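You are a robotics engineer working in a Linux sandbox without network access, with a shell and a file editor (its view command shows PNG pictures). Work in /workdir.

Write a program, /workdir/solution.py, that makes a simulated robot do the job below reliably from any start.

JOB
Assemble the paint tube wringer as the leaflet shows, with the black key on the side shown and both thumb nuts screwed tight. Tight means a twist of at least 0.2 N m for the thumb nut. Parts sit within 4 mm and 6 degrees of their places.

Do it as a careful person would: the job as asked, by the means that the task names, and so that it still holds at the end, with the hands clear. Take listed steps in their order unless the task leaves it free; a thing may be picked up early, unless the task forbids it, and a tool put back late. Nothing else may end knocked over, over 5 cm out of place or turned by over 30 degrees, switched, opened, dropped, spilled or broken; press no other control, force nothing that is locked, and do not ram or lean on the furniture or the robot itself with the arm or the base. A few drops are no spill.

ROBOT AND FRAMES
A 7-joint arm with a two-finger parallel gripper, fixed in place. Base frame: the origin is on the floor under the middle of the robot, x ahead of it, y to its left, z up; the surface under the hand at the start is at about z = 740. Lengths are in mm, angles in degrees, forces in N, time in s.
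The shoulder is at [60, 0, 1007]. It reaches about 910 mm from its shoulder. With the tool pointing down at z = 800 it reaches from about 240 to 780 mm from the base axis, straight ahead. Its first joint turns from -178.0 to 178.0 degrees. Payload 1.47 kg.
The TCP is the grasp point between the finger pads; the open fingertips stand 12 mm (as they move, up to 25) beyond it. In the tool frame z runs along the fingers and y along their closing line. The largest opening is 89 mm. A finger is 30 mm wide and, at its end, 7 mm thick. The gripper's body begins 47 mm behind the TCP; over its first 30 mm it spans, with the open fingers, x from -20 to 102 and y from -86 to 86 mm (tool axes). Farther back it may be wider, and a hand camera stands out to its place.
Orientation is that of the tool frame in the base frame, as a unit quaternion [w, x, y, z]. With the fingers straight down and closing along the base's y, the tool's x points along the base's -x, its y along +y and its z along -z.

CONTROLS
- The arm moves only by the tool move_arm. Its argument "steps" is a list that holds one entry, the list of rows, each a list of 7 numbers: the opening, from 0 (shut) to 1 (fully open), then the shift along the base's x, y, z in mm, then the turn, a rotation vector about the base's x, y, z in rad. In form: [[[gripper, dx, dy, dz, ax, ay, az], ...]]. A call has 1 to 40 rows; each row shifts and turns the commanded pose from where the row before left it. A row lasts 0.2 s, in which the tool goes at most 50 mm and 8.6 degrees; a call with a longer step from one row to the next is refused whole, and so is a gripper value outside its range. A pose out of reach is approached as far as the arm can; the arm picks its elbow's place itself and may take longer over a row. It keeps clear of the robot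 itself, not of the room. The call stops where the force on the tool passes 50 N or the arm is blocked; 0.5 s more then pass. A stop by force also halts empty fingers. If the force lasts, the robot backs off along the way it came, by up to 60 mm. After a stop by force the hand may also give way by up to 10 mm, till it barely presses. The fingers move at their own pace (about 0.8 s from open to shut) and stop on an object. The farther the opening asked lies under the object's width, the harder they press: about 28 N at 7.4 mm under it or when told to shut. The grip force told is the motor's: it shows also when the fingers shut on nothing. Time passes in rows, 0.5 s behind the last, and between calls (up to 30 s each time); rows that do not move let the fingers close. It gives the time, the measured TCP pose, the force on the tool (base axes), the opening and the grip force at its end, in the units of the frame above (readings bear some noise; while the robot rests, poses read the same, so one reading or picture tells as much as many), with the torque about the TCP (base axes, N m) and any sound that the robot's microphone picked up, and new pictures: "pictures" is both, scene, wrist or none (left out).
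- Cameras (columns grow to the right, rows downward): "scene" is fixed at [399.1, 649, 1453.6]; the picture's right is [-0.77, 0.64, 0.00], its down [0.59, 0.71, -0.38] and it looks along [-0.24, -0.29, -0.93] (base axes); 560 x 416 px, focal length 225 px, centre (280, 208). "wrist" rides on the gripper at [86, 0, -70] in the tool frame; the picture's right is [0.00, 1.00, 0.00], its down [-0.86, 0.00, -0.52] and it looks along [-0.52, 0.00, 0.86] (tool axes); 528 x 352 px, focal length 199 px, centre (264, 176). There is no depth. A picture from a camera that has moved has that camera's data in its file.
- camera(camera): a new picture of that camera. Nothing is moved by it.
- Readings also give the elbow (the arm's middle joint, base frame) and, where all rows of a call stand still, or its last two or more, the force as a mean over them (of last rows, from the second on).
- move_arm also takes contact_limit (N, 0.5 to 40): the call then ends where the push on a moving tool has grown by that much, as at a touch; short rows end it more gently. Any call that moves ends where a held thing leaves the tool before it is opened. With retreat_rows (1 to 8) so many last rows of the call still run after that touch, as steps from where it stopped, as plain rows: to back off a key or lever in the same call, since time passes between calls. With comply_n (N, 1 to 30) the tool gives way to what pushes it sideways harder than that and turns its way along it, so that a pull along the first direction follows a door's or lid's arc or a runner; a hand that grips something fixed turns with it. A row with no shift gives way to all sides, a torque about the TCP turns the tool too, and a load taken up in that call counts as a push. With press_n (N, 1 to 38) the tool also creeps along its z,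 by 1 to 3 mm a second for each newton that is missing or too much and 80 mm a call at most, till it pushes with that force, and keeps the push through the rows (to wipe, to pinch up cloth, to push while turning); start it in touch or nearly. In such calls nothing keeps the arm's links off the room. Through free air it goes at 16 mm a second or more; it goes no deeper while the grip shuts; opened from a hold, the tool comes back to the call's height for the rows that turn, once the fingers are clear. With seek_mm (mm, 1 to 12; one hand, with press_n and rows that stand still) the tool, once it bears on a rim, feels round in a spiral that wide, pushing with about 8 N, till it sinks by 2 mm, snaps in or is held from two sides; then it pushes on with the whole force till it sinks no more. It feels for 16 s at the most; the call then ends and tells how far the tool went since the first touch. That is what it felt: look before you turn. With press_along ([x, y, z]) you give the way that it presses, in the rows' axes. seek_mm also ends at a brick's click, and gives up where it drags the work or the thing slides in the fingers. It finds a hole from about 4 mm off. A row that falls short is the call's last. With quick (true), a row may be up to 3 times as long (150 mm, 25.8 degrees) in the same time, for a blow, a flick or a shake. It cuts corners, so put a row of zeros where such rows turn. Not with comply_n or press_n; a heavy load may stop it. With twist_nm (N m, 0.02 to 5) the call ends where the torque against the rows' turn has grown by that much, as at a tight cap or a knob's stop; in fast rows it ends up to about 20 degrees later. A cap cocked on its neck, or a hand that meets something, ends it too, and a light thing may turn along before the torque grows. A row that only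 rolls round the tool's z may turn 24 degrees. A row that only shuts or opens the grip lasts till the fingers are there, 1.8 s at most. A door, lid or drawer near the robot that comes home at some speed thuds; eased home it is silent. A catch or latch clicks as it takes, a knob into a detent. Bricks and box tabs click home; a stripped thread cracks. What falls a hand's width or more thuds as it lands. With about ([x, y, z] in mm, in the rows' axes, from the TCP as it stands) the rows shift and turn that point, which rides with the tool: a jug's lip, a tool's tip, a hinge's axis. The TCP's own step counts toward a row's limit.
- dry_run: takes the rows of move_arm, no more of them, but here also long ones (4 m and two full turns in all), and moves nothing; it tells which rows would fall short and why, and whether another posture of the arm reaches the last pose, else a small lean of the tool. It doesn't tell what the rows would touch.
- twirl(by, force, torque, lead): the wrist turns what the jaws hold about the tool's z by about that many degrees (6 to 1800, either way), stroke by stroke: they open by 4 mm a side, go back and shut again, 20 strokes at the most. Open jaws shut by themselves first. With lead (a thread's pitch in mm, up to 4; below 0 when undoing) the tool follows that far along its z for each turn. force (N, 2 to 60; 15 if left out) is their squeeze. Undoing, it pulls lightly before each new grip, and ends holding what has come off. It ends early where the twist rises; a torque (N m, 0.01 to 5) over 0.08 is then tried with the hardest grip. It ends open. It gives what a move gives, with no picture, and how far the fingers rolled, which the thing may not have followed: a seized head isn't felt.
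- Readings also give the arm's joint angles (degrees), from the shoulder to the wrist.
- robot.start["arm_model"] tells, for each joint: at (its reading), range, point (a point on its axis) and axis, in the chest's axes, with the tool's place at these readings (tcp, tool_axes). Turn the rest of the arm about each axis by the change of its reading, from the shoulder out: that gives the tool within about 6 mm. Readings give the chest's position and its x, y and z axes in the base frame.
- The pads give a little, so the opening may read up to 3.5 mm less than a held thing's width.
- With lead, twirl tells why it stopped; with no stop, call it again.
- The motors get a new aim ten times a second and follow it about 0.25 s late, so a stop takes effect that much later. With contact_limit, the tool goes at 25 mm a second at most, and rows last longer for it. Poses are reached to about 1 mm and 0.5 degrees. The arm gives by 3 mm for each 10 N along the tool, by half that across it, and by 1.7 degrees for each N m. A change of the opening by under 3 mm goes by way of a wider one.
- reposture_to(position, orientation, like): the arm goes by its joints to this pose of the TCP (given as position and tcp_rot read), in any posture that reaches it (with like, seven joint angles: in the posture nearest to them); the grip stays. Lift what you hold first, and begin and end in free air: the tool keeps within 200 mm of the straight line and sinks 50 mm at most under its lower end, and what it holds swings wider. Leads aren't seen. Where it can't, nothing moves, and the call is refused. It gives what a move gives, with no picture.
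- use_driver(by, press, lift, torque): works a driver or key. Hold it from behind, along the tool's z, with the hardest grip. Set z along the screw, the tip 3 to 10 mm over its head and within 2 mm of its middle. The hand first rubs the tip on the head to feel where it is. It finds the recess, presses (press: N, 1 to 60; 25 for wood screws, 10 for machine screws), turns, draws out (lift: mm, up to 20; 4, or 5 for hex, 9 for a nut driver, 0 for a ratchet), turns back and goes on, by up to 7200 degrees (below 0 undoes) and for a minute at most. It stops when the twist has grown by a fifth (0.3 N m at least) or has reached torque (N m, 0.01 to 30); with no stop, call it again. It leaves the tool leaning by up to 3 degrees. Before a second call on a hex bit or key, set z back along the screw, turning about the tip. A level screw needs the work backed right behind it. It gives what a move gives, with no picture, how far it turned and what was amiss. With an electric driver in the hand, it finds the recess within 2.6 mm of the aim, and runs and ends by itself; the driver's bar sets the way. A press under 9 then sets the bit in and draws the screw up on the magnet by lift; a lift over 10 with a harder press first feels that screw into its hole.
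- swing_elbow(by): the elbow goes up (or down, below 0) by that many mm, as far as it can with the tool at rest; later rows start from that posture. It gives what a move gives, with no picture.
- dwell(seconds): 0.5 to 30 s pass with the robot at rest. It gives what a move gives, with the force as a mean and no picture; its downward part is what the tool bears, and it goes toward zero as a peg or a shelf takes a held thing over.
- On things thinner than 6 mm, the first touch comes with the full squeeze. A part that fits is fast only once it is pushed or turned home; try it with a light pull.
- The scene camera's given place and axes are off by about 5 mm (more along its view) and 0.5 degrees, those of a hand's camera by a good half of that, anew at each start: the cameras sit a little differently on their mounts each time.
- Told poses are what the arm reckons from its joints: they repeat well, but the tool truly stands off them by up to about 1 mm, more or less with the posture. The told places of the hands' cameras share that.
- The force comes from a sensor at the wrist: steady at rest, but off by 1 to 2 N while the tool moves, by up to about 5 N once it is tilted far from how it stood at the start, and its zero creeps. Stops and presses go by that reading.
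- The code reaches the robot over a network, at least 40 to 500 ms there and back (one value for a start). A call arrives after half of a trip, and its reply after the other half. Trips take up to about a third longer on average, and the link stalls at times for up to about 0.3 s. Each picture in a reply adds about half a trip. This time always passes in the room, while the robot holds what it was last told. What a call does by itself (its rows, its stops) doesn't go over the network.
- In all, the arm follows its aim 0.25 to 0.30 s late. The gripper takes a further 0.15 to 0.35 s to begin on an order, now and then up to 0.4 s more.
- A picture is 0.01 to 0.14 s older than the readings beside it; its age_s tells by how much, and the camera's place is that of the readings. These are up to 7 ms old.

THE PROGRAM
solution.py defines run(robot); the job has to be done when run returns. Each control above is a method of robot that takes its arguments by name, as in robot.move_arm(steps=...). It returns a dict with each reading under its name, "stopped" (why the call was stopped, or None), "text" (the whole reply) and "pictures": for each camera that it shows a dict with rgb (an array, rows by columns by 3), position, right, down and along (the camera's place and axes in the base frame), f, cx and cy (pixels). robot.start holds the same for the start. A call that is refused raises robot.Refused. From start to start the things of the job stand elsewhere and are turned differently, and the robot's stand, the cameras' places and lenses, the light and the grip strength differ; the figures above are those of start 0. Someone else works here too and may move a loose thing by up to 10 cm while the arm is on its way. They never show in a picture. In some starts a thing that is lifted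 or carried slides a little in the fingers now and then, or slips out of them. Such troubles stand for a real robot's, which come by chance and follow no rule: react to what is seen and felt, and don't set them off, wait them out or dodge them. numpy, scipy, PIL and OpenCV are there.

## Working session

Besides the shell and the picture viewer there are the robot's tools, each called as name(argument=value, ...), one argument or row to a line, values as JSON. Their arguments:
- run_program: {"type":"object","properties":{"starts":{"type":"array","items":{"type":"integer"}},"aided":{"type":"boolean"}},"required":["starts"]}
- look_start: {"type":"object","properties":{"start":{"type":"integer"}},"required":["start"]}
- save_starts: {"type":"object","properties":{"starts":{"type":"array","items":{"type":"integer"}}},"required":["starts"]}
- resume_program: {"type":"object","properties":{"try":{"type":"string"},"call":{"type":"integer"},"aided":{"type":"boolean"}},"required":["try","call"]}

Start 0 reads:
time_s: 0.0
position: [371.7, 383.9, 1121.2]
tcp_rot: [0.002, -0.001, 1.0, 0.0]
ft_force: [0.0, 0.0, 0.0]
torque: [0.0, 0.0, 0.0]
opening: 88.9
finger_force: 0.1
joint angles: [50.2, 4.3, 0.8, 86.6, -0.2, 89.0, -129.1]
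elbow: [106.9, 58.1, 1294.9]
chest position: [0.0, -0.0, 1006.9]
chest axes: [[1.0, 0.0, 0.0], [0.0, 1.0, 0.0], [0.0, 0.0, 1.0]]
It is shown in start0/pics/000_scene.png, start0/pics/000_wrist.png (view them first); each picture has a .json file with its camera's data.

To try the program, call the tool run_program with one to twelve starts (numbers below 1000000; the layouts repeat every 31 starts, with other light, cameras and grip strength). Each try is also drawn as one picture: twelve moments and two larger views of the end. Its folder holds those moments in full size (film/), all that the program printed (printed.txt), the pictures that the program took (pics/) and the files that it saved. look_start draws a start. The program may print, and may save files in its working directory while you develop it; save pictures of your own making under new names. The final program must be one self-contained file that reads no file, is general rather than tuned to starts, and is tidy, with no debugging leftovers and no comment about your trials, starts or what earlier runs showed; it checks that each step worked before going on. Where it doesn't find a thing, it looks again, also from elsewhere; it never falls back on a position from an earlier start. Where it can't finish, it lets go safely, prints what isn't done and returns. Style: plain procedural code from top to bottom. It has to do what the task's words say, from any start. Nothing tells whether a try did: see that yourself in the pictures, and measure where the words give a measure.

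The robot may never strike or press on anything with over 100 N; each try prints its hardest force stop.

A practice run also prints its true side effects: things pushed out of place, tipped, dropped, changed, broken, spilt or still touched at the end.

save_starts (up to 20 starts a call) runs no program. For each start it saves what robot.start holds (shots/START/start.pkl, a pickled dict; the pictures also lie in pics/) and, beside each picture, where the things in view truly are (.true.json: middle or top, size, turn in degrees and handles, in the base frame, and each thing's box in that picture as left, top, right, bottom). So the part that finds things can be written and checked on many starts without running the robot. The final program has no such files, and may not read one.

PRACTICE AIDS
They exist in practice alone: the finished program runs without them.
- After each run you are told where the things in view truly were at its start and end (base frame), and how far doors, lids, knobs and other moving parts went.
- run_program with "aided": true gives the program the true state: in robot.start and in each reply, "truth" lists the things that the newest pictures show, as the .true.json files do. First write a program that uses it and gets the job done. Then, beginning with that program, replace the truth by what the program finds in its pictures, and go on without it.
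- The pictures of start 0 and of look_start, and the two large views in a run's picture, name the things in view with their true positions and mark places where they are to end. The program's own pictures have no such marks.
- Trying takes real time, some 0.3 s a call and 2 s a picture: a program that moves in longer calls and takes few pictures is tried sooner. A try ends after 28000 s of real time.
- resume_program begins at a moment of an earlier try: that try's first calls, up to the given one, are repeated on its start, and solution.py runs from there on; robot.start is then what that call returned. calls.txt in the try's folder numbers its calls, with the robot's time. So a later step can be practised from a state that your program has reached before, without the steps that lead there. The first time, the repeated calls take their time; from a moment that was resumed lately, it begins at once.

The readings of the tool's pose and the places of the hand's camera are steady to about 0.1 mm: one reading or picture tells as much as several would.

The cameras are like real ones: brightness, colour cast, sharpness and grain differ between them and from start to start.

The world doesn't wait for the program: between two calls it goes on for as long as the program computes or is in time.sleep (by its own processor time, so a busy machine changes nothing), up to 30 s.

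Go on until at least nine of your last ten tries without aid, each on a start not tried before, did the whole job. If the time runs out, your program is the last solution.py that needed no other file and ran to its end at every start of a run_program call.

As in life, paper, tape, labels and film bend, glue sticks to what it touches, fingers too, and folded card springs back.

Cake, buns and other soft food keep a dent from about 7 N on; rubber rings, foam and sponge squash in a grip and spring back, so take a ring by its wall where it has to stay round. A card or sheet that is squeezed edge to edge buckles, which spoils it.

```bash
cd /workdir && ls -laR . | head -50 && cat start0/pics/*.json; nproc; free -g; python3 -c "import numpy, scipy, cv2, PIL; print(numpy.__version__, scipy.__version__, cv2.__version__, PIL.__version__)"; python3 --version
```

```text
.:
total 16
drwxr-xr-x  4 agent agent 4096 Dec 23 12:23 .
drwxr-xr-x 22 root  root  4096 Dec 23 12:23 ..
drwxr-xr-x  2 agent agent 4096 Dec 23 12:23 pics
drwxr-xr-x  3 agent agent 4096 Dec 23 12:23 start0

./pics:
total 8
drwxr-xr-x 2 agent agent 4096 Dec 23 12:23 .
drwxr-xr-x 4 agent agent 4096 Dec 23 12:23 ..

./start0:
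total 12
drwxr-xr-x 3 agent agent 4096 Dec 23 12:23 .
drwxr-xr-x 4 agent agent 4096 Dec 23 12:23 ..
drwxr-xr-x 2 agent agent 4096 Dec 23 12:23 pics

./start0/pics:
total 652
drwxr-xr-x 2 agent agent   4096 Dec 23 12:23 .
drwxr-xr-x 3 agent agent   4096 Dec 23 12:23 ..
-rw-r--r-- 1 agent agent    194 Jan  1  1970 000_scene.json
-rw-r--r-- 1 agent agent 361110 Jan  1  1970 000_scene.png
-rw-r--r-- 1 agent agent    189 Jan  1  1970 000_wrist.json
-rw-r--r-- 1 agent agent 283448 Jan  1  1970 000_wrist.png
{"position": [399.1, 649.0, 1453.6], "right": [-0.7683, 0.64, 0.0], "down": [0.5924, 0.7112, -0.3784], "along": [-0.2422, -0.2908, -0.9256], "f": 225.0, "cx": 280.0, "cy": 208.0, "age_s": 0.047}{"position": [285.6, 384.1, 1190.2], "right": [-0.0016, 1.0, 0.0016], "down": [0.8541, 0.0005, 0.52], "along": [0.52, 0.0022, -0.8541], "f": 198.6, "cx": 264.0, "cy": 176.0, "age_s": 0.021}2
               total        used        free      shared  buff/cache   available
Mem:               3           0           3           0           0           3
Swap:              0           0           0
2.3.5 1.16.1 4.12.0 12.3.0
Python 3.13.15
```

View /workdir/start0/pics/000_scene.png

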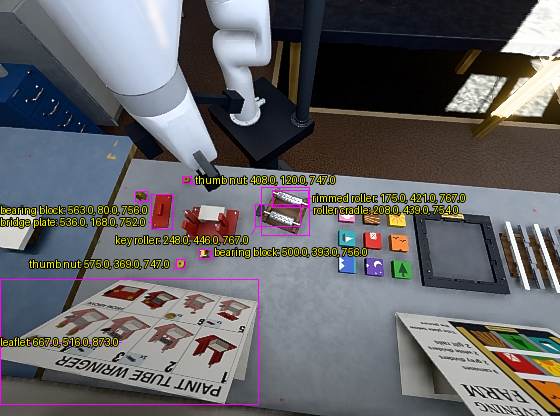

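View /workdir/start0/pics/000_wrist.png

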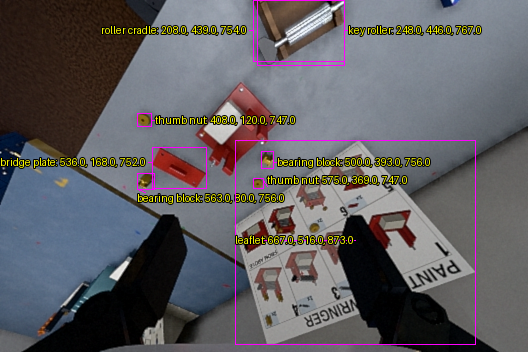

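save_starts(
  starts=[0,1,2,3,4,5,6,7,8,9,10,11,12,13,14,15,16,17,18,19],
)

```text
shots/0: start.pkl, pics/000_scene.true.json, pics/000_wrist.true.json
shots/1: start.pkl, pics/000_scene.true.json, pics/000_wrist.true.json
shots/2: start.pkl, pics/000_scene.true.json, pics/000_wrist.true.json
shots/3: start.pkl, pics/000_scene.true.json, pics/000_wrist.true.json
shots/4: start.pkl, pics/000_scene.true.json, pics/000_wrist.true.json
shots/5: start.pkl, pics/000_scene.true.json, pics/000_wrist.true.json
shots/6: start.pkl, pics/000_scene.true.json, pics/000_wrist.true.json
shots/7: start.pkl, pics/000_scene.true.json, pics/000_wrist.true.json
shots/8: start.pkl, pics/000_scene.true.json, pics/000_wrist.true.json
shots/9: start.pkl, pics/000_scene.true.json, pics/000_wrist.true.json
shots/10: start.pkl, pics/000_scene.true.json, pics/000_wrist.true.json
shots/11: start.pkl, pics/000_scene.true.json, pics/000_wrist.true.json
shots/12: start.pkl, pics/000_scene.true.json, pics/000_wrist.true.json
shots/13: start.pkl, pics/000_scene.true.json, pics/000_wrist.true.json
shots/14: start.pkl, pics/000_scene.true.json, pics/000_wrist.true.json
shots/15: start.pkl, pics/000_scene.true.json, pics/000_wrist.true.json
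shots/16: start.pkl, pics/000_scene.true.json, pics/000_wrist.true.json
shots/17: start.pkl, pics/000_scene.true.json, pics/000_wrist.true.json
shots/18: start.pkl, pics/000_scene.true.json, pics/000_wrist.true.json
shots/19: start.pkl, pics/000_scene.true.json, pics/000_wrist.true.json
```

look_start(
  start=1,
)

```text
time_s: 0.0
position: [360.3, 160.7, 1045.9]
tcp_rot: [0.0, -0.001, 1.0, -0.001]
ft_force: [0.0, 0.0, 0.0]
torque: [0.0, 0.0, 0.0]
opening: 88.8
finger_force: 0.0
joint angles: [62.2, -30.9, -26.6, 129.2, -13.6, 79.3, -138.5]
elbow: [30.1, -108.2, 1282.9]
chest position: [0.0, -0.1, 1007.1]
chest axes: [[1.0, 0.0004, 0.0], [-0.0004, 1.0, 0.0], [0.0, 0.0, 1.0]]
pictures: runs/002_start1/pics/000_scene.png, runs/002_start1/pics/000_wrist.png
```

```bash
cd /workdir && ls -R shots/0 runs; cat shots/0/pics/*.true.json; python3 -c "
import pickle
d=pickle.load(open('shots/0/start.pkl','rb'))
for k,v in d.items():
    if k!='pictures': print(k, v)
for k,v in d['pictures'].items():
    print(k,{a:(b if a!='rgb' else b.shape) for a,b in v.items()})
"
```

```text
runs:
002_start1

runs/002_start1:
pics

runs/002_start1/pics:
000_scene.json
000_scene.png
000_wrist.json
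000_wrist.png

shots/0:
pics
start.pkl

shots/0/pics:
000_scene.json
000_scene.png
000_scene.true.json
000_wrist.json
000_wrist.png
000_wrist.true.json
{"time_s": 0.0, "things": [{"name": "rimmed roller", "centre": [175.0, 421.0, 767.0], "size": [124.0, 31.0, 31.0], "yaw": -61.0, "tilt": 0, "foot_top_z": [752.0, 782.0], "box": [272, 190, 308, 207]}, {"name": "key roller", "centre": [248.0, 446.0, 767.0], "size": [150.0, 44.0, 26.0], "yaw": -61.0, "tilt": 0, "foot_top_z": [754.0, 780.0], "box": [255, 204, 300, 226]}, {"name": "bearing block", "centre": [500.0, 393.0, 756.0], "size": [21.0, 22.0, 33.0], "yaw": 59.0, "tilt": 0, "foot_top_z": [740.0, 773.0], "box": [199, 249, 210, 259]}, {"name": "bearing block", "centre": [563.0, 80.0, 756.0], "size": [21.0, 22.0, 33.0], "yaw": 146.0, "tilt": 0, "foot_top_z": [740.0, 773.0], "box": [135, 191, 147, 201]}, {"name": "bridge plate", "centre": [536.0, 168.0, 752.0], "size": [124.0, 56.0, 24.0], "yaw": -126.0, "tilt": 0, "foot_top_z": [740.0, 764.0], "box": [151, 194, 172, 229]}, {"name": "thumb nut", "centre": [575.0, 369.0, 747.0], "size": [26.0, 26.0, 14.0], "yaw": 88.0, "tilt": 0, "foot_top_z": [740.0, 754.0], "box": [176, 259, 185, 268]}, {"name": "thumb nut", "centre": [408.0, 120.0, 747.0], "size": [26.0, 26.0, 14.0], "yaw": -71.0, "tilt": 0, "foot_top_z": [740.0, 754.0], "box": [182, 176, 191, 183]}, {"name": "roller cradle", "centre": [208.0, 439.0, 754.0], "size": [128.0, 130.0, 29.0], "yaw": -61.0, "tilt": 0, "foot_top_z": [740.0, 769.0], "box": [261, 187, 309, 235]}, {"name": "leaflet", "centre": [667.0, 516.0, 873.0], "size": [420.0, 193.0, 265.0], "yaw": -48.0, "tilt": 0, "foot_top_z": [740.0, 1005.0], "box": [0, 279, 258, 404]}]}{"time_s": 0.0, "things": [{"name": "rimmed roller", "centre": [175.0, 421.0, 767.0], "size":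 [124.0, 31.0, 31.0], "yaw": -61.0, "tilt": 0, "foot_top_z": [752.0, 782.0]}, {"name": "key roller", "centre": [248.0, 446.0, 767.0], "size": [150.0, 44.0, 26.0], "yaw": -61.0, "tilt": 0, "foot_top_z": [754.0, 780.0], "box": [257, 0, 344, 65]}, {"name": "bearing block", "centre": [500.0, 393.0, 756.0], "size": [21.0, 22.0, 33.0], "yaw": 59.0, "tilt": 0, "foot_top_z": [740.0, 773.0], "box": [261, 151, 273, 168]}, {"name": "bearing block", "centre": [563.0, 80.0, 756.0], "size": [21.0, 22.0, 33.0], "yaw": 146.0, "tilt": 0, "foot_top_z": [740.0, 773.0], "box": [137, 173, 154, 189]}, {"name": "bridge plate", "centre": [536.0, 168.0, 752.0], "size": [124.0, 56.0, 24.0], "yaw": -126.0, "tilt": 0, "foot_top_z": [740.0, 764.0], "box": [152, 147, 206, 188]}, {"name": "thumb nut", "centre": [575.0, 369.0, 747.0], "size": [26.0, 26.0, 14.0], "yaw": 88.0, "tilt": 0, "foot_top_z": [740.0, 754.0], "box": [253, 178, 263, 188]}, {"name": "thumb nut", "centre": [408.0, 120.0, 747.0], "size": [26.0, 26.0, 14.0], "yaw": -71.0, "tilt": 0, "foot_top_z": [740.0, 754.0], "box": [137, 113, 151, 126]}, {"name": "roller cradle", "centre": [208.0, 439.0, 754.0], "size": [128.0, 130.0, 29.0], "yaw": -61.0, "tilt": 0, "foot_top_z": [740.0, 769.0], "box": [253, 0, 344, 61]}, {"name": "leaflet", "centre": [667.0, 516.0, 873.0], "size": [420.0, 193.0, 265.0], "yaw": -48.0, "tilt": 0, "foot_top_z": [740.0, 1005.0], "box": [235, 140, 475, 344]}]}stopped None
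text time_s: 0.0
position: [371.7, 383.9, 1121.2]
tcp_rot: [0.002, -0.001, 1.0, 0.0]
ft_force: [0.0, 0.0, 0.0]
torque: [0.0, 0.0, 0.0]
opening: 88.9
finger_force: 0.1
joint angles: [50.2, 4.3, 0.8, 86.6, -0.2, 89.0, -129.1]
elbow: [106.9, 58.1, 1294.9]
chest position: [0.0, -0.0, 1006.9]
chest axes: [[1.0, 0.0, 0.0], [0.0, 1.0, 0.0], [0.0, 0.0, 1.0]]
time_s 0.0
position [371.7, 383.9, 1121.2]
tcp_rot [0.002, -0.001, 1.0, 0.0]
ft_force [0.0, 0.0, 0.0]
torque [0.0, 0.0, 0.0]
opening 88.9
finger_force 0.1
joint angles [50.2, 4.3, 0.8, 86.6, -0.2, 89.0, -129.1]
elbow [106.9, 58.1, 1294.9]
chest position [0.0, -0.0, 1006.9]
chest axes [[1.0, 0.0, 0.0], [0.0, 1.0, 0.0], [0.0, 0.0, 1.0]]
arm_model {'at': [50.23, 4.28, 0.79, 86.55, -0.2, 89.01, -129.06], 'range': [[-175.0, 175.0], [-116.0, 118.0], [-175.0, 175.0], [-3.0, 181.0], [-175.0, 175.0], [-95.0, 178.0], [-175.0, 175.0]], 'point': [[60.0, 0.0, 0.0], [60.0, 0.0, 0.0], [74.0, 16.8, 292.2], [106.9, 57.5, 288.3], [323.2, 324.6, 360.7], [323.2, 324.6, 360.7], [371.3, 383.7, 263.9]], 'axis': [[0.0, 0.0, 1.0], [-0.7686, 0.6398, 0.0], [0.0478, 0.0574, 0.9972], [-0.7773, 0.6291, 0.001], [0.629, 0.7772, -0.0146], [-0.7773, 0.6291, -0.0024], [0.0035, 0.0006, -1.0]], 'slides': [False, False, False, False, False, False, False], 'tcp': [371.8, 383.8, 114.2], 'tool_axes': [[-1.0, -0.0014, -0.0035], [-0.0014, 1.0, 0.0006], [0.0035, 0.0006, -1.0]]}
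scene {'position': array([ 399.1,  649. , 1453.6]), 'right': array([-0.7683,  0.64  ,  0.    ]), 'down': array([ 0.5924,  0.7112, -0.3784]), 'along': array([-0.2422, -0.2908, -0.9256]), 'f': 225.0, 'cx': 280.0, 'cy': 208.0, 'age_s': 0.047, 'rgb': (416, 560, 3)}
wrist {'position': array([ 285.6,  384.1, 1190.2]), 'right': array([-0.0016,  1.    ,  0.0016]), 'down': array([8.541e-01, 5.000e-04, 5.200e-01]), 'along': array([ 0.52  ,  0.0022, -0.8541]), 'f': 198.6, 'cx': 264.0, 'cy': 176.0, 'age_s': 0.021, 'rgb': (352, 528, 3)}
```

View /workdir/runs/002_start1/pics/000_scene.png

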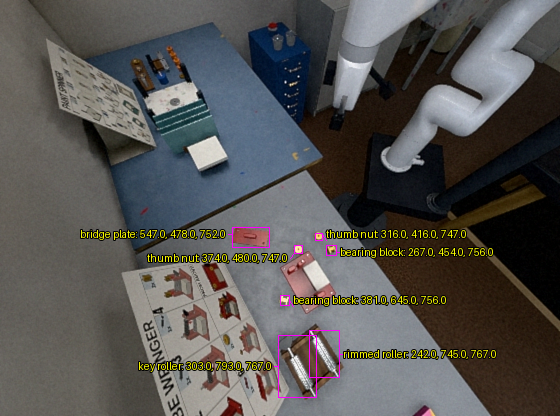

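View /workdir/runs/002_start1/pics/000_wrist.png

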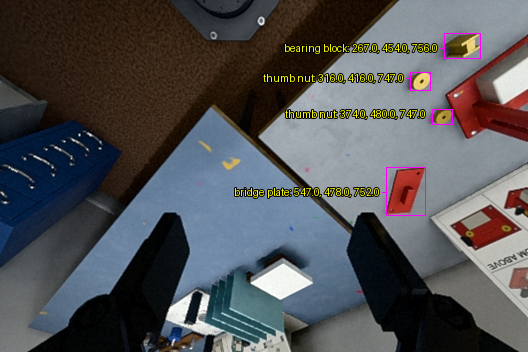

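```bash
cd /workdir && mkdir -p dev && cat > dev/mont.py <<'E'
import pickle, numpy as np, cv2, sys
from PIL import Image
ims=[]
for s in range(20):
    d=pickle.load(open(f'shots/{s}/start.pkl','rb'))
    im=d['pictures']['scene']['rgb'].copy()
    cv2.putText(im,str(s),(5,25),0,0.8,(255,255,0),2)
    ims.append(im)
    print(s,d['position'],d['tcp_rot'],d['joint angles'],d['pictures']['scene']['position'],d['pictures']['scene']['f'],d['pictures']['wrist']['f'])
for k in range(0,20,6):
    g=ims[k:k+6]
    while len(g)<6: g.append(np.zeros_like(ims[0]))
    Image.fromarray(np.vstack([np.hstack(g[:3]),np.hstack(g[3:])])).save(f'dev/m{k}.png')
E
python3 dev/mont.py; python3 - <<'E'
import json
for s in range(20):
    d=json.load(open(f'/workdir/shots/{s}/pics/000_scene.true.json'))
    print(s)
    for t in d['things']: print('   ',t['name'],t['centre'],t['size'],t['yaw'],t['tilt'],'box' in t)
E
```

```text
0 [371.7, 383.9, 1121.2] [0.002, -0.001, 1.0, 0.0] [50.2, 4.3, 0.8, 86.6, -0.2, 89.0, -129.1] [ 399.1  649.  1453.6] 225.0 198.6
1 [360.3, 160.7, 1045.9] [0.0, -0.001, 1.0, -0.001] [62.2, -30.9, -26.6, 129.2, -13.6, 79.3, -138.5] [ 400.4  648.6 1453.7] 204.5 198.6
2 [343.0, 170.0, 1101.2] [0.0, -0.001, 1.0, 0.0] [64.1, -31.7, -23.6, 121.1, -12.1, 88.4, -136.0] [ 220.2  498.4 1453.7] 259.6 198.6
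3 [346.2, 307.4, 1107.6] [0.001, -0.001, 1.0, 0.001] [44.5, -11.0, 2.3, 105.6, 0.4, 85.2, -133.4] [ 221.4  648.2 1294.2] 187.7 198.6
4 [468.8, 92.1, 1086.6] [0.0, 0.0, 1.0, -0.001] [90.9, -30.4, -59.9, 108.1, -26.0, 88.5, -144.4] [ 219.6  647.8 1454.1] 218.5 198.6
5 [363.2, 61.6, 1092.8] [0.0, 0.0, 1.0, 0.0] [74.2, -47.8, -38.4, 123.9, -27.5, 96.2, -137.0] [ 220.8  648.4 1453.8] 187.7 198.6
6 [473.4, 92.9, 1050.1] [0.0, 0.0, 1.0, 0.0] [92.5, -32.0, -63.0, 113.2, -28.3, 83.5, -143.0] [ 221.9  648.5 1454.2] 264.7 198.6
7 [-1.1, 383.5, 1036.9] [0.0, 0.0, 1.0, 0.001] [98.3, -17.7, 0.7, 123.4, 0.2, 74.1, -81.2] [  50.4  648.2 1293.9] 199.1 198.6
8 [8.1, 457.2, 1103.1] [0.0, -0.001, 1.0, 0.0] [95.7, -3.2, 0.7, 98.2, 0.0, 85.0, -83.6] [ 398.5 -497.5 1294.9] 226.3 198.6
9 [372.8, 382.2, 1087.8] [0.0, 0.0, 1.0, 0.0] [49.8, 3.2, 1.0, 93.3, -0.1, 83.5, -129.3] [ 400.1  648.8 1453.5] 279.8 198.6
10 [100.5, 470.4, 1104.1] [0.0, 0.0, 1.0, 0.0] [84.5, -0.8, 0.6, 95.3, 0.0, 85.5, -94.9] [ 398.9 -647.4 1454.7] 239.6 198.6
11 [218.3, 313.0, 1123.8] [0.0, 0.0, 1.0, 0.0] [62.0, -23.5, 0.8, 114.0, 0.3, 89.4, -117.2] [ 221.5  648.9 1453.8] 208.4 198.6
12 [98.8, 480.9, 1123.5] [0.0, -0.001, 1.0, 0.0] [84.6, 2.0, 0.8, 88.9, 0.0, 89.1, -94.7] [  52.2  648.9 1294.3] 231.5 198.6
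13 [375.9, -19.5, 1117.2] [0.001, 0.002, 1.0, 0.002] [86.4, -63.0, -42.4, 115.8, -40.8, 113.0, -134.6] [ 399.6  497.8 1454.2] 286.0 198.6
14 [-20.1, 430.7, 1119.8] [-0.001, 0.0, 1.0, 0.001] [98.6, -7.1, 1.7, 99.7, 0.3, 87.3, -79.7] [ 218.6 -497.2 1295.3] 220.4 198.6
15 [105.2, 522.0, 1034.3] [0.0, 0.0, 1.0, 0.0] [85.0, 8.8, 0.0, 95.2, 0.0, 76.0, -95.0] [ 220.3  649.4 1453.4] 214.3 198.6
16 [416.1, 202.5, 1045.7] [0.0, -0.001, 1.0, 0.0] [65.2, -16.1, -31.2, 118.0, -8.5, 76.0, -142.9] [  50.1  648.4 1453.8] 212.2 198.6
17 [446.7, 64.1, 1131.3] [0.0, -0.001, 1.0, 0.0] [85.7, -33.8, -52.9, 104.3, -26.5, 96.9, -145.5] [  52.4  649.6 1454.3] 218.3 198.6
18 [118.6, 479.7, 1054.3] [0.0, 0.0, 1.0, 0.0] [82.5, 0.7, 0.5, 101.8, 0.0, 77.5, -97.0] [ 399.1  498.7 1453.7] 217.0 198.6
19 [435.7, 205.8, 1093.8] [0.0, 0.0, 1.0, 0.0] [55.4, -10.7, -23.8, 106.5, -4.3, 83.2, -147.5] [ 401.3 -497.5 1294.7] 209.5 198.6
0
    rimmed roller [175.0, 421.0, 767.0] [124.0, 31.0, 31.0] -61.0 0 True
    key roller [248.0, 446.0, 767.0] [150.0, 44.0, 26.0] -61.0 0 True
    bearing block [500.0, 393.0, 756.0] [21.0, 22.0, 33.0] 59.0 0 True
    bearing block [563.0, 80.0, 756.0] [21.0, 22.0, 33.0] 146.0 0 True
    bridge plate [536.0, 168.0, 752.0] [124.0, 56.0, 24.0] -126.0 0 True
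    thumb nut [575.0, 369.0, 747.0] [26.0, 26.0, 14.0] 88.0 0 True
    thumb nut [408.0, 120.0, 747.0] [26.0, 26.0, 14.0] -71.0 0 True
    roller cradle [208.0, 439.0, 754.0] [128.0, 130.0, 29.0] -61.0 0 True
    leaflet [667.0, 516.0, 873.0] [420.0, 193.0, 265.0] -48.0 0 True
1
    rimmed roller [242.0, 745.0, 767.0] [124.0, 31.0, 31.0] -42.0 0 True
    key roller [303.0, 793.0, 767.0] [150.0, 44.0, 26.0] -42.0 0 True
    bearing block [267.0, 454.0, 756.0] [21.0, 22.0, 33.0] -145.0 0 True
    bearing block [381.0, 645.0, 756.0] [21.0, 22.0, 33.0] 178.0 0 True
    bridge plate [547.0, 478.0, 752.0] [124.0, 56.0, 24.0] -173.0 0 True
    thumb nut [316.0, 416.0, 747.0] [26.0, 26.0, 14.0] 25.0 0 True
    thumb nut [374.0, 480.0, 747.0] [26.0, 26.0, 14.0] -117.0 0 True
2
    rimmed roller [105.0, 436.0, 767.0] [124.0, 31.0, 31.0] -41.0 0 True
    key roller [165.0, 484.0, 767.0] [150.0, 44.0, 26.0] -41.0 0 True
    bearing block [476.0, 209.0, 756.0] [21.0, 22.0, 33.0] 118.0 0 True
    bearing block [417.0, 496.0, 756.0] [21.0, 22.0, 33.0] 122.0 0 True
    bridge plate [445.0, 309.0, 752.0] [124.0, 56.0, 24.0] -146.0 0 True
    thumb nut [346.0, 210.0, 747.0] [26.0, 26.0, 14.0] -144.0 0 True
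    thumb nut [485.0, 414.0, 747.0] [26.0, 26.0, 14.0] -158.0 0 True
3
    rimmed roller [81.0, 478.0, 767.0] [124.0, 31.0, 31.0] -57.0 0 True
    key roller [152.0, 508.0, 767.0] [150.0, 44.0, 26.0] -57.0 0 True
    bearing block [560.0, 281.0, 756.0] [21.0, 22.0, 33.0] -101.0 0 True
    bearing block [341.0, 594.0, 756.0] [21.0, 22.0, 33.0] 76.0 0 True
    bridge plate [415.0, 213.0, 752.0] [124.0, 56.0, 24.0] 168.0 0 True
    thumb nut [467.0, 483.0, 747.0] [26.0, 26.0, 14.0] 163.0 0 True
    thumb nut [197.0, 339.0, 747.0] [26.0, 26.0, 14.0] 138.0 0 True
4
    rimmed roller [109.0, 496.0, 767.0] [124.0, 31.0, 31.0] -64.0 0 True
    key roller [183.0, 518.0, 767.0] [150.0, 44.0, 26.0] -64.0 0 True
    bearing block [526.0, 266.0, 756.0] [21.0, 22.0, 33.0] 111.0 0 True
    bearing block [280.0, 289.0, 756.0] [21.0, 22.0, 33.0] 170.0 0 True
    bridge plate [610.0, 249.0, 752.0] [124.0, 56.0, 24.0] -149.0 0 True
    thumb nut [478.0, 294.0, 747.0] [26.0, 26.0, 14.0] 15.0 0 True
    thumb nut [382.0, 257.0, 747.0] [26.0, 26.0, 14.0] 37.0 0 True
5
    rimmed roller [133.0, 612.0, 767.0] [124.0, 31.0, 31.0] -24.0 0 True
    key roller [176.0, 676.0, 767.0] [150.0, 44.0, 26.0] -24.0 0 True
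    bearing block [356.0, 514.0, 756.0] [21.0, 22.0, 33.0] -138.0 0 True
    bearing block [388.0, 340.0, 756.0] [21.0, 22.0, 33.0] 149.0 0 True
    bridge plate [448.0, 263.0, 752.0] [124.0, 56.0, 24.0] -84.0 0 True
    thumb nut [330.0, 347.0, 747.0] [26.0, 26.0, 14.0] -139.0 0 True
    thumb nut [405.0, 479.0, 747.0] [26.0, 26.0, 14.0] -169.0 0 True
6
    rimmed roller [604.0, 379.0, 767.0] [124.0, 31.0, 31.0] -126.0 0 True
    key roller [658.0, 323.0, 767.0] [150.0, 44.0, 26.0] -126.0 0 True
    bearing block [488.0, 65.0, 756.0] [21.0, 22.0, 33.0] 83.0 0 True
    bearing block [536.0, -31.0, 756.0] [21.0, 22.0, 33.0] 25.0 0 True
    bridge plate [636.0, -130.0, 752.0] [124.0, 56.0, 24.0] 78.0 0 True
    thumb nut [697.0, 171.0, 749.0] [26.0, 26.0, 14.0] -48.0 15 True
    thumb nut [733.0, 59.0, 747.0] [26.0, 26.0, 14.0] -133.0 0 True
    roller cradle [635.0, 356.0, 754.0] [128.0, 130.0, 29.0] -126.0 0 True
7
    rimmed roller [198.0, 656.0, 767.0] [124.0, 31.0, 31.0] -5.0 0 True
    key roller [218.0, 730.0, 767.0] [150.0, 44.0, 26.0] -5.0 0 True
    bearing block [402.0, 363.0, 756.0] [21.0, 22.0, 33.0] -133.0 0 True
    bearing block [431.0, 588.0, 756.0] [21.0, 22.0, 33.0] 57.0 0 True
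    bridge plate [496.0, 382.0, 752.0] [124.0, 56.0, 24.0] -50.0 0 True
    thumb nut [183.0, 521.0, 747.0] [26.0, 26.0, 14.0] -67.0 0 True
    thumb nut [410.0, 273.0, 747.0] [26.0, 26.0, 14.0] 175.0 0 True
8
    rimmed roller [204.0, 578.0, 767.0] [124.0, 31.0, 31.0] -27.0 0 True
    key roller [250.0, 640.0, 767.0] [150.0, 44.0, 26.0] -27.0 0 True
    bearing block [563.0, 306.0, 756.0] [21.0, 22.0, 33.0] -23.0 0 True
    bearing block [392.0, 283.0, 756.0] [21.0, 22.0, 33.0] 91.0 0 True
    bridge plate [563.0, 450.0, 752.0] [124.0, 56.0, 24.0] -130.0 0 True
    thumb nut [497.0, 634.0, 747.0] [26.0, 26.0, 14.0] 34.0 0 False
    thumb nut [287.0, 348.0, 747.0] [26.0, 26.0, 14.0] -96.0 0 False
    roller cradle [221.0, 612.0, 754.0] [128.0, 130.0, 29.0] -27.0 0 True
9
    rimmed roller [220.0, 565.0, 767.0] [124.0, 31.0, 31.0] -16.0 0 True
    key roller [253.0, 635.0, 767.0] [150.0, 44.0, 26.0] -16.0 0 True
    bearing block [337.0, 405.0, 756.0] [21.0, 22.0, 33.0] 109.0 0 True
    bearing block [547.0, 639.0, 756.0] [21.0, 22.0, 33.0] 5.0 0 True
    bridge plate [516.0, 241.0, 752.0] [124.0, 56.0, 24.0] -44.0 0 True
    thumb nut [502.0, 605.0, 747.0] [26.0, 26.0, 14.0] -121.0 0 True
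    thumb nut [471.0, 362.0, 747.0] [26.0, 26.0, 14.0] -51.0 0 True
    roller cradle [230.0, 602.0, 754.0] [128.0, 130.0, 29.0] -16.0 0 True
10
    rimmed roller [134.0, 609.0, 767.0] [124.0, 31.0, 31.0] -76.0 0 True
    key roller [211.0, 615.0, 767.0] [150.0, 44.0, 26.0] -76.0 0 True
    bearing block [480.0, 439.0, 756.0] [21.0, 22.0, 33.0] -155.0 0 True
    bearing block [252.0, 486.0, 756.0] [21.0, 22.0, 33.0] -139.0 0 True
    bridge plate [611.0, 421.0, 752.0] [124.0, 56.0, 24.0] 63.0 0 True
    thumb nut [521.0, 578.0, 747.0] [26.0, 26.0, 14.0] -6.0 0 False
    thumb nut [470.0, 322.0, 747.0] [26.0, 26.0, 14.0] -43.0 0 False
    roller cradle [171.0, 618.0, 754.0] [128.0, 130.0, 29.0] -76.0 0 True
11
    rimmed roller [164.0, 631.0, 767.0] [124.0, 31.0, 31.0] -67.0 0 True
    key roller [239.0, 648.0, 767.0] [150.0, 44.0, 26.0] -67.0 0 True
    bearing block [493.0, 260.0, 756.0] [21.0, 22.0, 33.0] 79.0 0 True
    bearing block [308.0, 428.0, 756.0] [21.0, 22.0, 33.0] 108.0 0 True
    bridge plate [600.0, 479.0, 752.0] [124.0, 56.0, 24.0] -136.0 0 True
    thumb nut [535.0, 599.0, 747.0] [26.0, 26.0, 14.0] -71.0 0 True
    thumb nut [492.0, 416.0, 747.0] [26.0, 26.0, 14.0] 77.0 0 True
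12
    rimmed roller [194.0, 514.0, 767.0] [124.0, 31.0, 31.0] -32.0 0 True
    key roller [246.0, 572.0, 767.0] [150.0, 44.0, 26.0] -32.0 0 True
    bearing block [308.0, 311.0, 756.0] [21.0, 22.0, 33.0] -132.0 0 True
    bearing block [565.0, 379.0, 756.0] [21.0, 22.0, 33.0] 169.0 0 True
    bridge plate [656.0, 320.0, 752.0] [124.0, 56.0, 24.0] 141.0 0 True
    thumb nut [361.0, 337.0, 747.0] [26.0, 26.0, 14.0] 131.0 0 True
    thumb nut [526.0, 464.0, 747.0] [26.0, 26.0, 14.0] -86.0 0 True
    roller cradle [214.0, 546.0, 754.0] [128.0, 130.0, 29.0] -32.0 0 True
    cloud canvas [63.0, 652.0, 751.0] [50.0, 50.0, 22.0] -45.0 0 True
    lake canvas [121.0, 710.0, 751.0] [50.0, 50.0, 22.0] 45.0 0 True
    field canvas [5.0, 710.0, 751.0] [50.0, 50.0, 22.0] -135.0 0 False
13
    rimmed roller [630.0, 239.0, 767.0] [124.0, 31.0, 31.0] -100.0 0 True
    key roller [703.0, 213.0, 767.0] [150.0, 44.0, 26.0] -100.0 0 True
    bearing block [563.0, -123.0, 756.0] [21.0, 22.0, 33.0] 51.0 0 True
    bearing block [695.0, 90.0, 756.0] [21.0, 22.0, 33.0] 162.0 0 True
    bridge plate [458.0, -242.0, 752.0] [124.0, 56.0, 24.0] 152.0 0 True
    thumb nut [495.0, -155.0, 747.0] [26.0, 26.0, 14.0] -34.0 0 True
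    thumb nut [688.0, -36.0, 747.0] [26.0, 26.0, 14.0] 98.0 0 True
14
    rimmed roller [233.0, 709.0, 767.0] [124.0, 31.0, 31.0] -61.0 0 True
    key roller [306.0, 734.0, 767.0] [150.0, 44.0, 26.0] -61.0 0 True
    bearing block [347.0, 323.0, 756.0] [21.0, 22.0, 33.0] 4.0 0 True
    bearing block [540.0, 279.0, 756.0] [21.0, 22.0, 33.0] 127.0 0 True
    bridge plate [586.0, 463.0, 752.0] [124.0, 56.0, 24.0] 89.0 0 True
    thumb nut [306.0, 600.0, 747.0] [26.0, 26.0, 14.0] -106.0 0 False
    thumb nut [521.0, 219.0, 747.0] [26.0, 26.0, 14.0] 115.0 0 True
15
    rimmed roller [234.0, 651.0, 767.0] [124.0, 31.0, 31.0] -59.0 0 True
    key roller [306.0, 679.0, 767.0] [150.0, 44.0, 26.0] -59.0 0 True
    bearing block [316.0, 298.0, 756.0] [21.0, 22.0, 33.0] 30.0 0 True
    bearing block [481.0, 567.0, 756.0] [21.0, 22.0, 33.0] 42.0 0 True
    bridge plate [507.0, 463.0, 752.0] [124.0, 56.0, 24.0] -115.0 0 True
    thumb nut [491.0, 268.0, 747.0] [26.0, 26.0, 14.0] 68.0 0 True
    thumb nut [281.0, 378.0, 747.0] [26.0, 26.0, 14.0] 31.0 0 True
    roller cradle [266.0, 671.0, 754.0] [128.0, 130.0, 29.0] -59.0 0 True
    cloud canvas [-7.0, 723.0, 751.0] [50.0, 50.0, 22.0] -45.0 0 True
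    lake canvas [51.0, 781.0, 751.0] [50.0, 50.0, 22.0] 45.0 0 True
    field canvas [-65.0, 781.0, 751.0] [50.0, 50.0, 22.0] -135.0 0 True
    mountain canvas [109.0, 839.0, 751.0] [50.0, 50.0, 22.0] -135.0 0 True
    barn canvas [-7.0, 839.0, 751.0] [50.0, 50.0, 22.0] -45.0 0 True
16
    rimmed roller [87.0, 646.0, 767.0] [124.0, 31.0, 31.0] -65.0 0 True
    key roller [162.0, 666.0, 767.0] [150.0, 44.0, 26.0] -65.0 0 True
    bearing block [558.0, 347.0, 756.0] [21.0, 22.0, 33.0] -130.0 0 True
    bearing block [396.0, 372.0, 756.0] [21.0, 22.0, 33.0] -69.0 0 True
    bridge plate [481.0, 566.0, 752.0] [124.0, 56.0, 24.0] 131.0 0 True
    thumb nut [252.0, 304.0, 747.0] [26.0, 26.0, 14.0] 150.0 0 True
    thumb nut [496.0, 401.0, 747.0] [26.0, 26.0, 14.0] 104.0 0 True
17
    rimmed roller [175.0, 634.0, 767.0] [124.0, 31.0, 31.0] -50.0 0 True
    key roller [242.0, 672.0, 767.0] [150.0, 44.0, 26.0] -50.0 0 True
    bearing block [446.0, 405.0, 756.0] [21.0, 22.0, 33.0] 58.0 0 True
    bearing block [465.0, 240.0, 756.0] [21.0, 22.0, 33.0] -60.0 0 True
    bridge plate [579.0, 412.0, 752.0] [124.0, 56.0, 24.0] 71.0 0 True
    thumb nut [376.0, 372.0, 747.0] [26.0, 26.0, 14.0] -110.0 0 True
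    thumb nut [292.0, 300.0, 747.0] [26.0, 26.0, 14.0] 33.0 0 True
18
    rimmed roller [236.0, 596.0, 767.0] [124.0, 31.0, 31.0] -75.0 0 True
    key roller [313.0, 604.0, 767.0] [150.0, 44.0, 26.0] -75.0 0 True
    bearing block [467.0, 463.0, 756.0] [21.0, 22.0, 33.0] 132.0 0 True
    bearing block [610.0, 233.0, 756.0] [21.0, 22.0, 33.0] 3.0 0 True
    bridge plate [441.0, 137.0, 752.0] [124.0, 56.0, 24.0] -17.0 0 True
    thumb nut [576.0, 326.0, 747.0] [26.0, 26.0, 14.0] 101.0 0 True
    thumb nut [493.0, 406.0, 747.0] [26.0, 26.0, 14.0] -74.0 0 True
    roller cradle [273.0, 606.0, 754.0] [128.0, 130.0, 29.0] -75.0 0 True
    cloud canvas [-7.0, 652.0, 751.0] [50.0, 50.0, 22.0] -45.0 0 True
    lake canvas [51.0, 710.0, 751.0] [50.0, 50.0, 22.0] 45.0 0 True
    mountain canvas [109.0, 768.0, 751.0] [50.0, 50.0, 22.0] -135.0 0 True
    field canvas [-65.0, 710.0, 751.0] [50.0, 50.0, 22.0] -135.0 0 True
    barn canvas [-7.0, 768.0, 751.0] [50.0, 50.0, 22.0] -45.0 0 True
19
    rimmed roller [469.0, 568.0, 767.0] [124.0, 31.0, 31.0] -88.0 0 True
    key roller [546.0, 558.0, 767.0] [150.0, 44.0, 26.0] -88.0 0 True
    bearing block [563.0, 202.0, 756.0] [21.0, 22.0, 33.0] -109.0 0 True
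    bearing block [690.0, 466.0, 756.0] [21.0, 22.0, 33.0] 40.0 0 True
    bridge plate [643.0, 150.0, 752.0] [124.0, 56.0, 24.0] 95.0 0 True
    thumb nut [414.0, 150.0, 747.0] [26.0, 26.0, 14.0] 70.0 0 True
    thumb nut [635.0, 352.0, 747.0] [26.0, 26.0, 14.0] 176.0 0 False
```

save_starts(
  starts=[20,21,22,23,24,25,26,27,28,29,30],
)

```text
shots/20: start.pkl, pics/000_scene.true.json, pics/000_wrist.true.json
shots/21: start.pkl, pics/000_scene.true.json, pics/000_wrist.true.json
shots/22: start.pkl, pics/000_scene.true.json, pics/000_wrist.true.json
shots/23: start.pkl, pics/000_scene.true.json, pics/000_wrist.true.json
shots/24: start.pkl, pics/000_scene.true.json, pics/000_wrist.true.json
shots/25: start.pkl, pics/000_scene.true.json, pics/000_wrist.true.json
shots/26: start.pkl, pics/000_scene.true.json, pics/000_wrist.true.json
shots/27: start.pkl, pics/000_scene.true.json, pics/000_wrist.true.json
shots/28: start.pkl, pics/000_scene.true.json, pics/000_wrist.true.json
shots/29: start.pkl, pics/000_scene.true.json, pics/000_wrist.true.json
shots/30: start.pkl, pics/000_scene.true.json, pics/000_wrist.true.json
```

View /workdir/dev/m0.png

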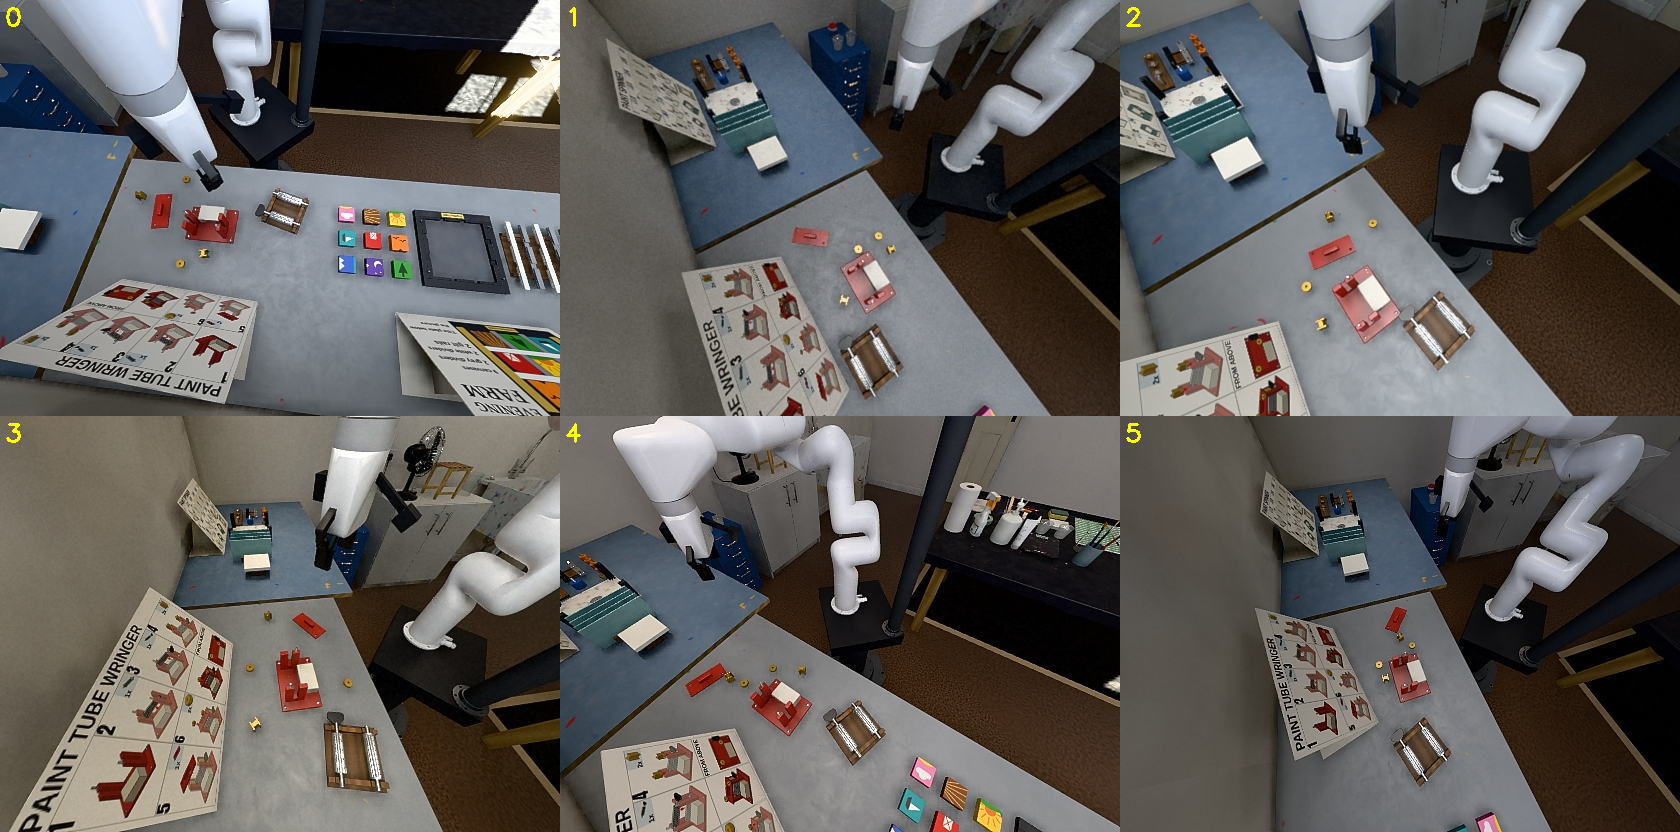

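View /workdir/dev/m6.png

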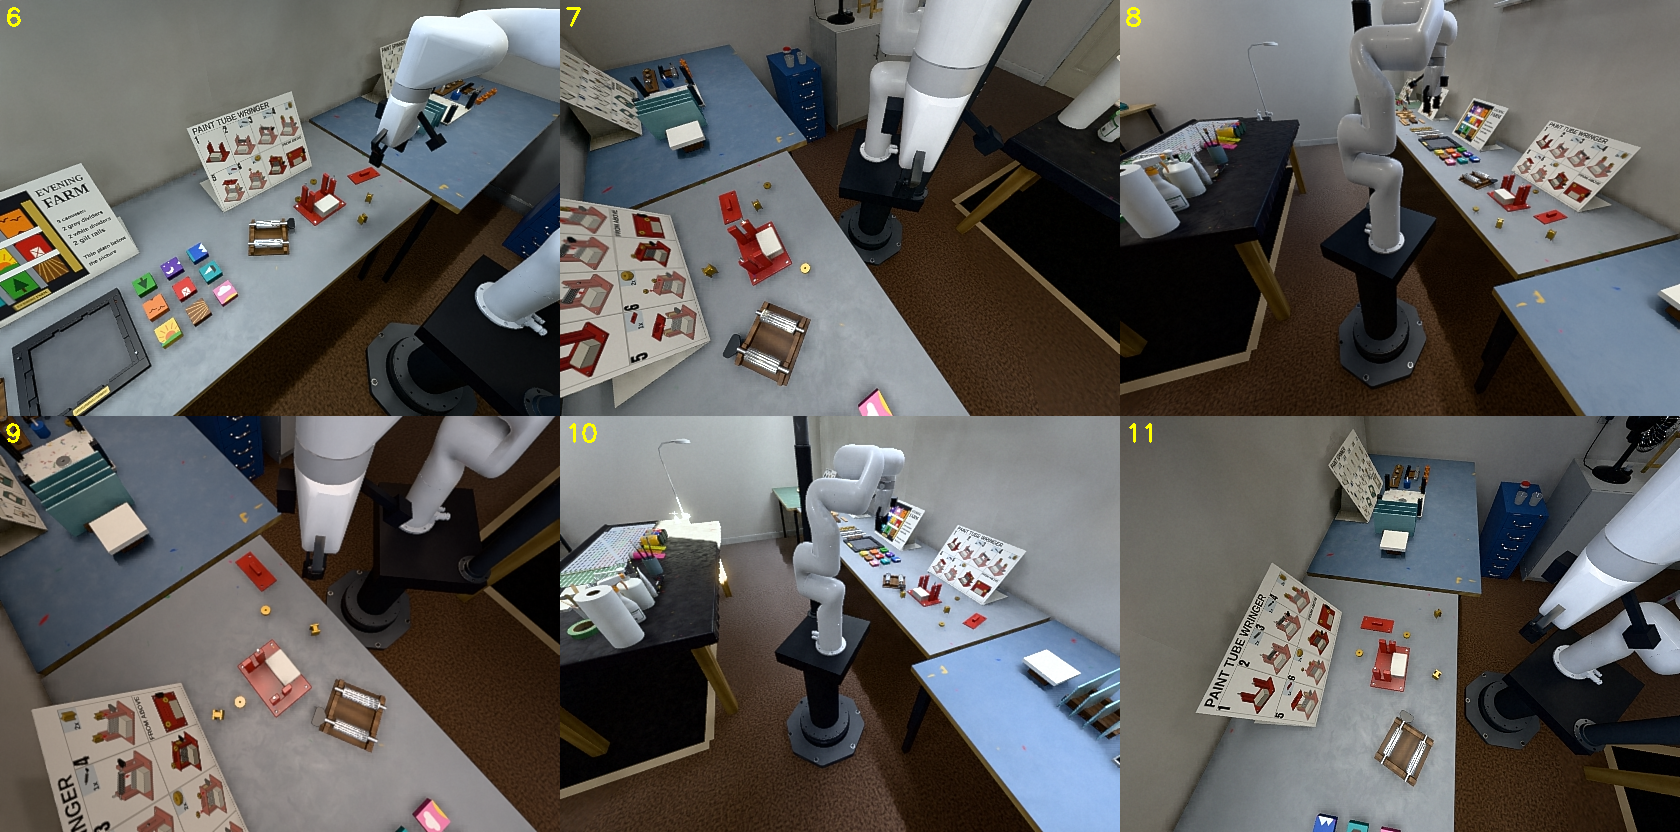

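```bash
cd /workdir && cat > dev/lib0.py <<'E'
import numpy as np, pickle
from scipy.spatial.transform import Rotation as Rot
S={}
def quat_to_mat(q): return Rot.from_quat([q[1],q[2],q[3],q[0]]).as_matrix()
def mat_to_quat(R):
    q=Rot.from_matrix(R).as_quat(); return [float(q[3]),float(q[0]),float(q[1]),float(q[2])]
def down(yaw):
    # tool down, camera looking along heading yaw
    return Rot.from_euler('z',yaw,degrees=True).as_matrix()@np.diag([-1.,1,-1])
def init(robot):
    S['p']=np.array(robot.start['position'],float); S['R']=quat_to_mat(robot.start['tcp_rot']); S['g']=1.0; S['last']=robot.start
def go(robot,p,R=None,g=None,pictures='none',step=45,**kw):
    p=np.array(p,float); R=S['R'] if R is None else R; g=S['g'] if g is None else g
    d=p-S['p']; rv=Rot.from_matrix(R@S['R'].T).as_rotvec()
    n=int(max(1,np.ceil(np.linalg.norm(d)/step),np.ceil(np.degrees(np.linalg.norm(rv))/8)))
    rows=[[g,*(d/n).tolist(),*(rv/n).tolist()]]*n+[[g,0,0,0,0,0,0]]*2
    r=robot.move_arm(steps=[rows],pictures=pictures,**kw)
    S['p']=p; S['R']=R; S['g']=g; S['last']=r
    if r['stopped']:
        print('stopped',r['stopped']); S['p']=np.array(r['position']); S['R']=quat_to_mat(r['tcp_rot'])
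    print(np.round(p),r['position'],r['joint angles'],r['ft_force'])
    return r
CAM=np.array([86.,0,-70])
def campose(target,dist,heading,pitch):
    # camera looks at target along heading, pitch degrees below the horizontal
    R=Rot.from_euler('z',heading,degrees=True).as_matrix()@Rot.from_euler('y',pitch-58.67,degrees=True).as_matrix()@np.diag([-1.,1,-1])
    al=R@np.array([-0.52,0,0.854])
    c=np.array(target,float)-dist*al
    return c-R@CAM,R
E
cat dev/lib0.py > solution.py; cat >> solution.py <<'E'
def run(robot):
    init(robot)
    print(robot.start.get('truth'))
    L=np.array([667,516,873.]); yaw=np.radians(-48)
    ax=np.array([np.cos(yaw),np.sin(yaw),0]); nf=np.array([-np.sin(yaw),np.cos(yaw),0])
    h=42
    out=[]
    p,R=campose(L,300,h,35); r=go(robot,p,R,pictures='both'); out.append(r)
    print(r['text'])
    for u in (-150,-50,50,150):
        p,R=campose(L+u*ax+[0,0,20],190,h,35); out.append(go(robot,p,R,pictures='wrist'))
    for u in (150,50,-50,-150):
        p,R=campose(L+u*ax+[0,0,-50]-40*nf,190,h,35); out.append(go(robot,p,R,pictures='wrist'))
    F=np.array([420,280,760.])
    p,R=campose(F,300,h,80); out.append(go(robot,p,R,pictures='wrist'))
    for hh in (42,-10,-48,90,132):
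        p,R=campose(F,230,hh,58.67); out.append(go(robot,p,R,pictures='wrist'))
    pickle.dump(out,open('out.pkl','wb'))
E
```

```text
(no output)
```

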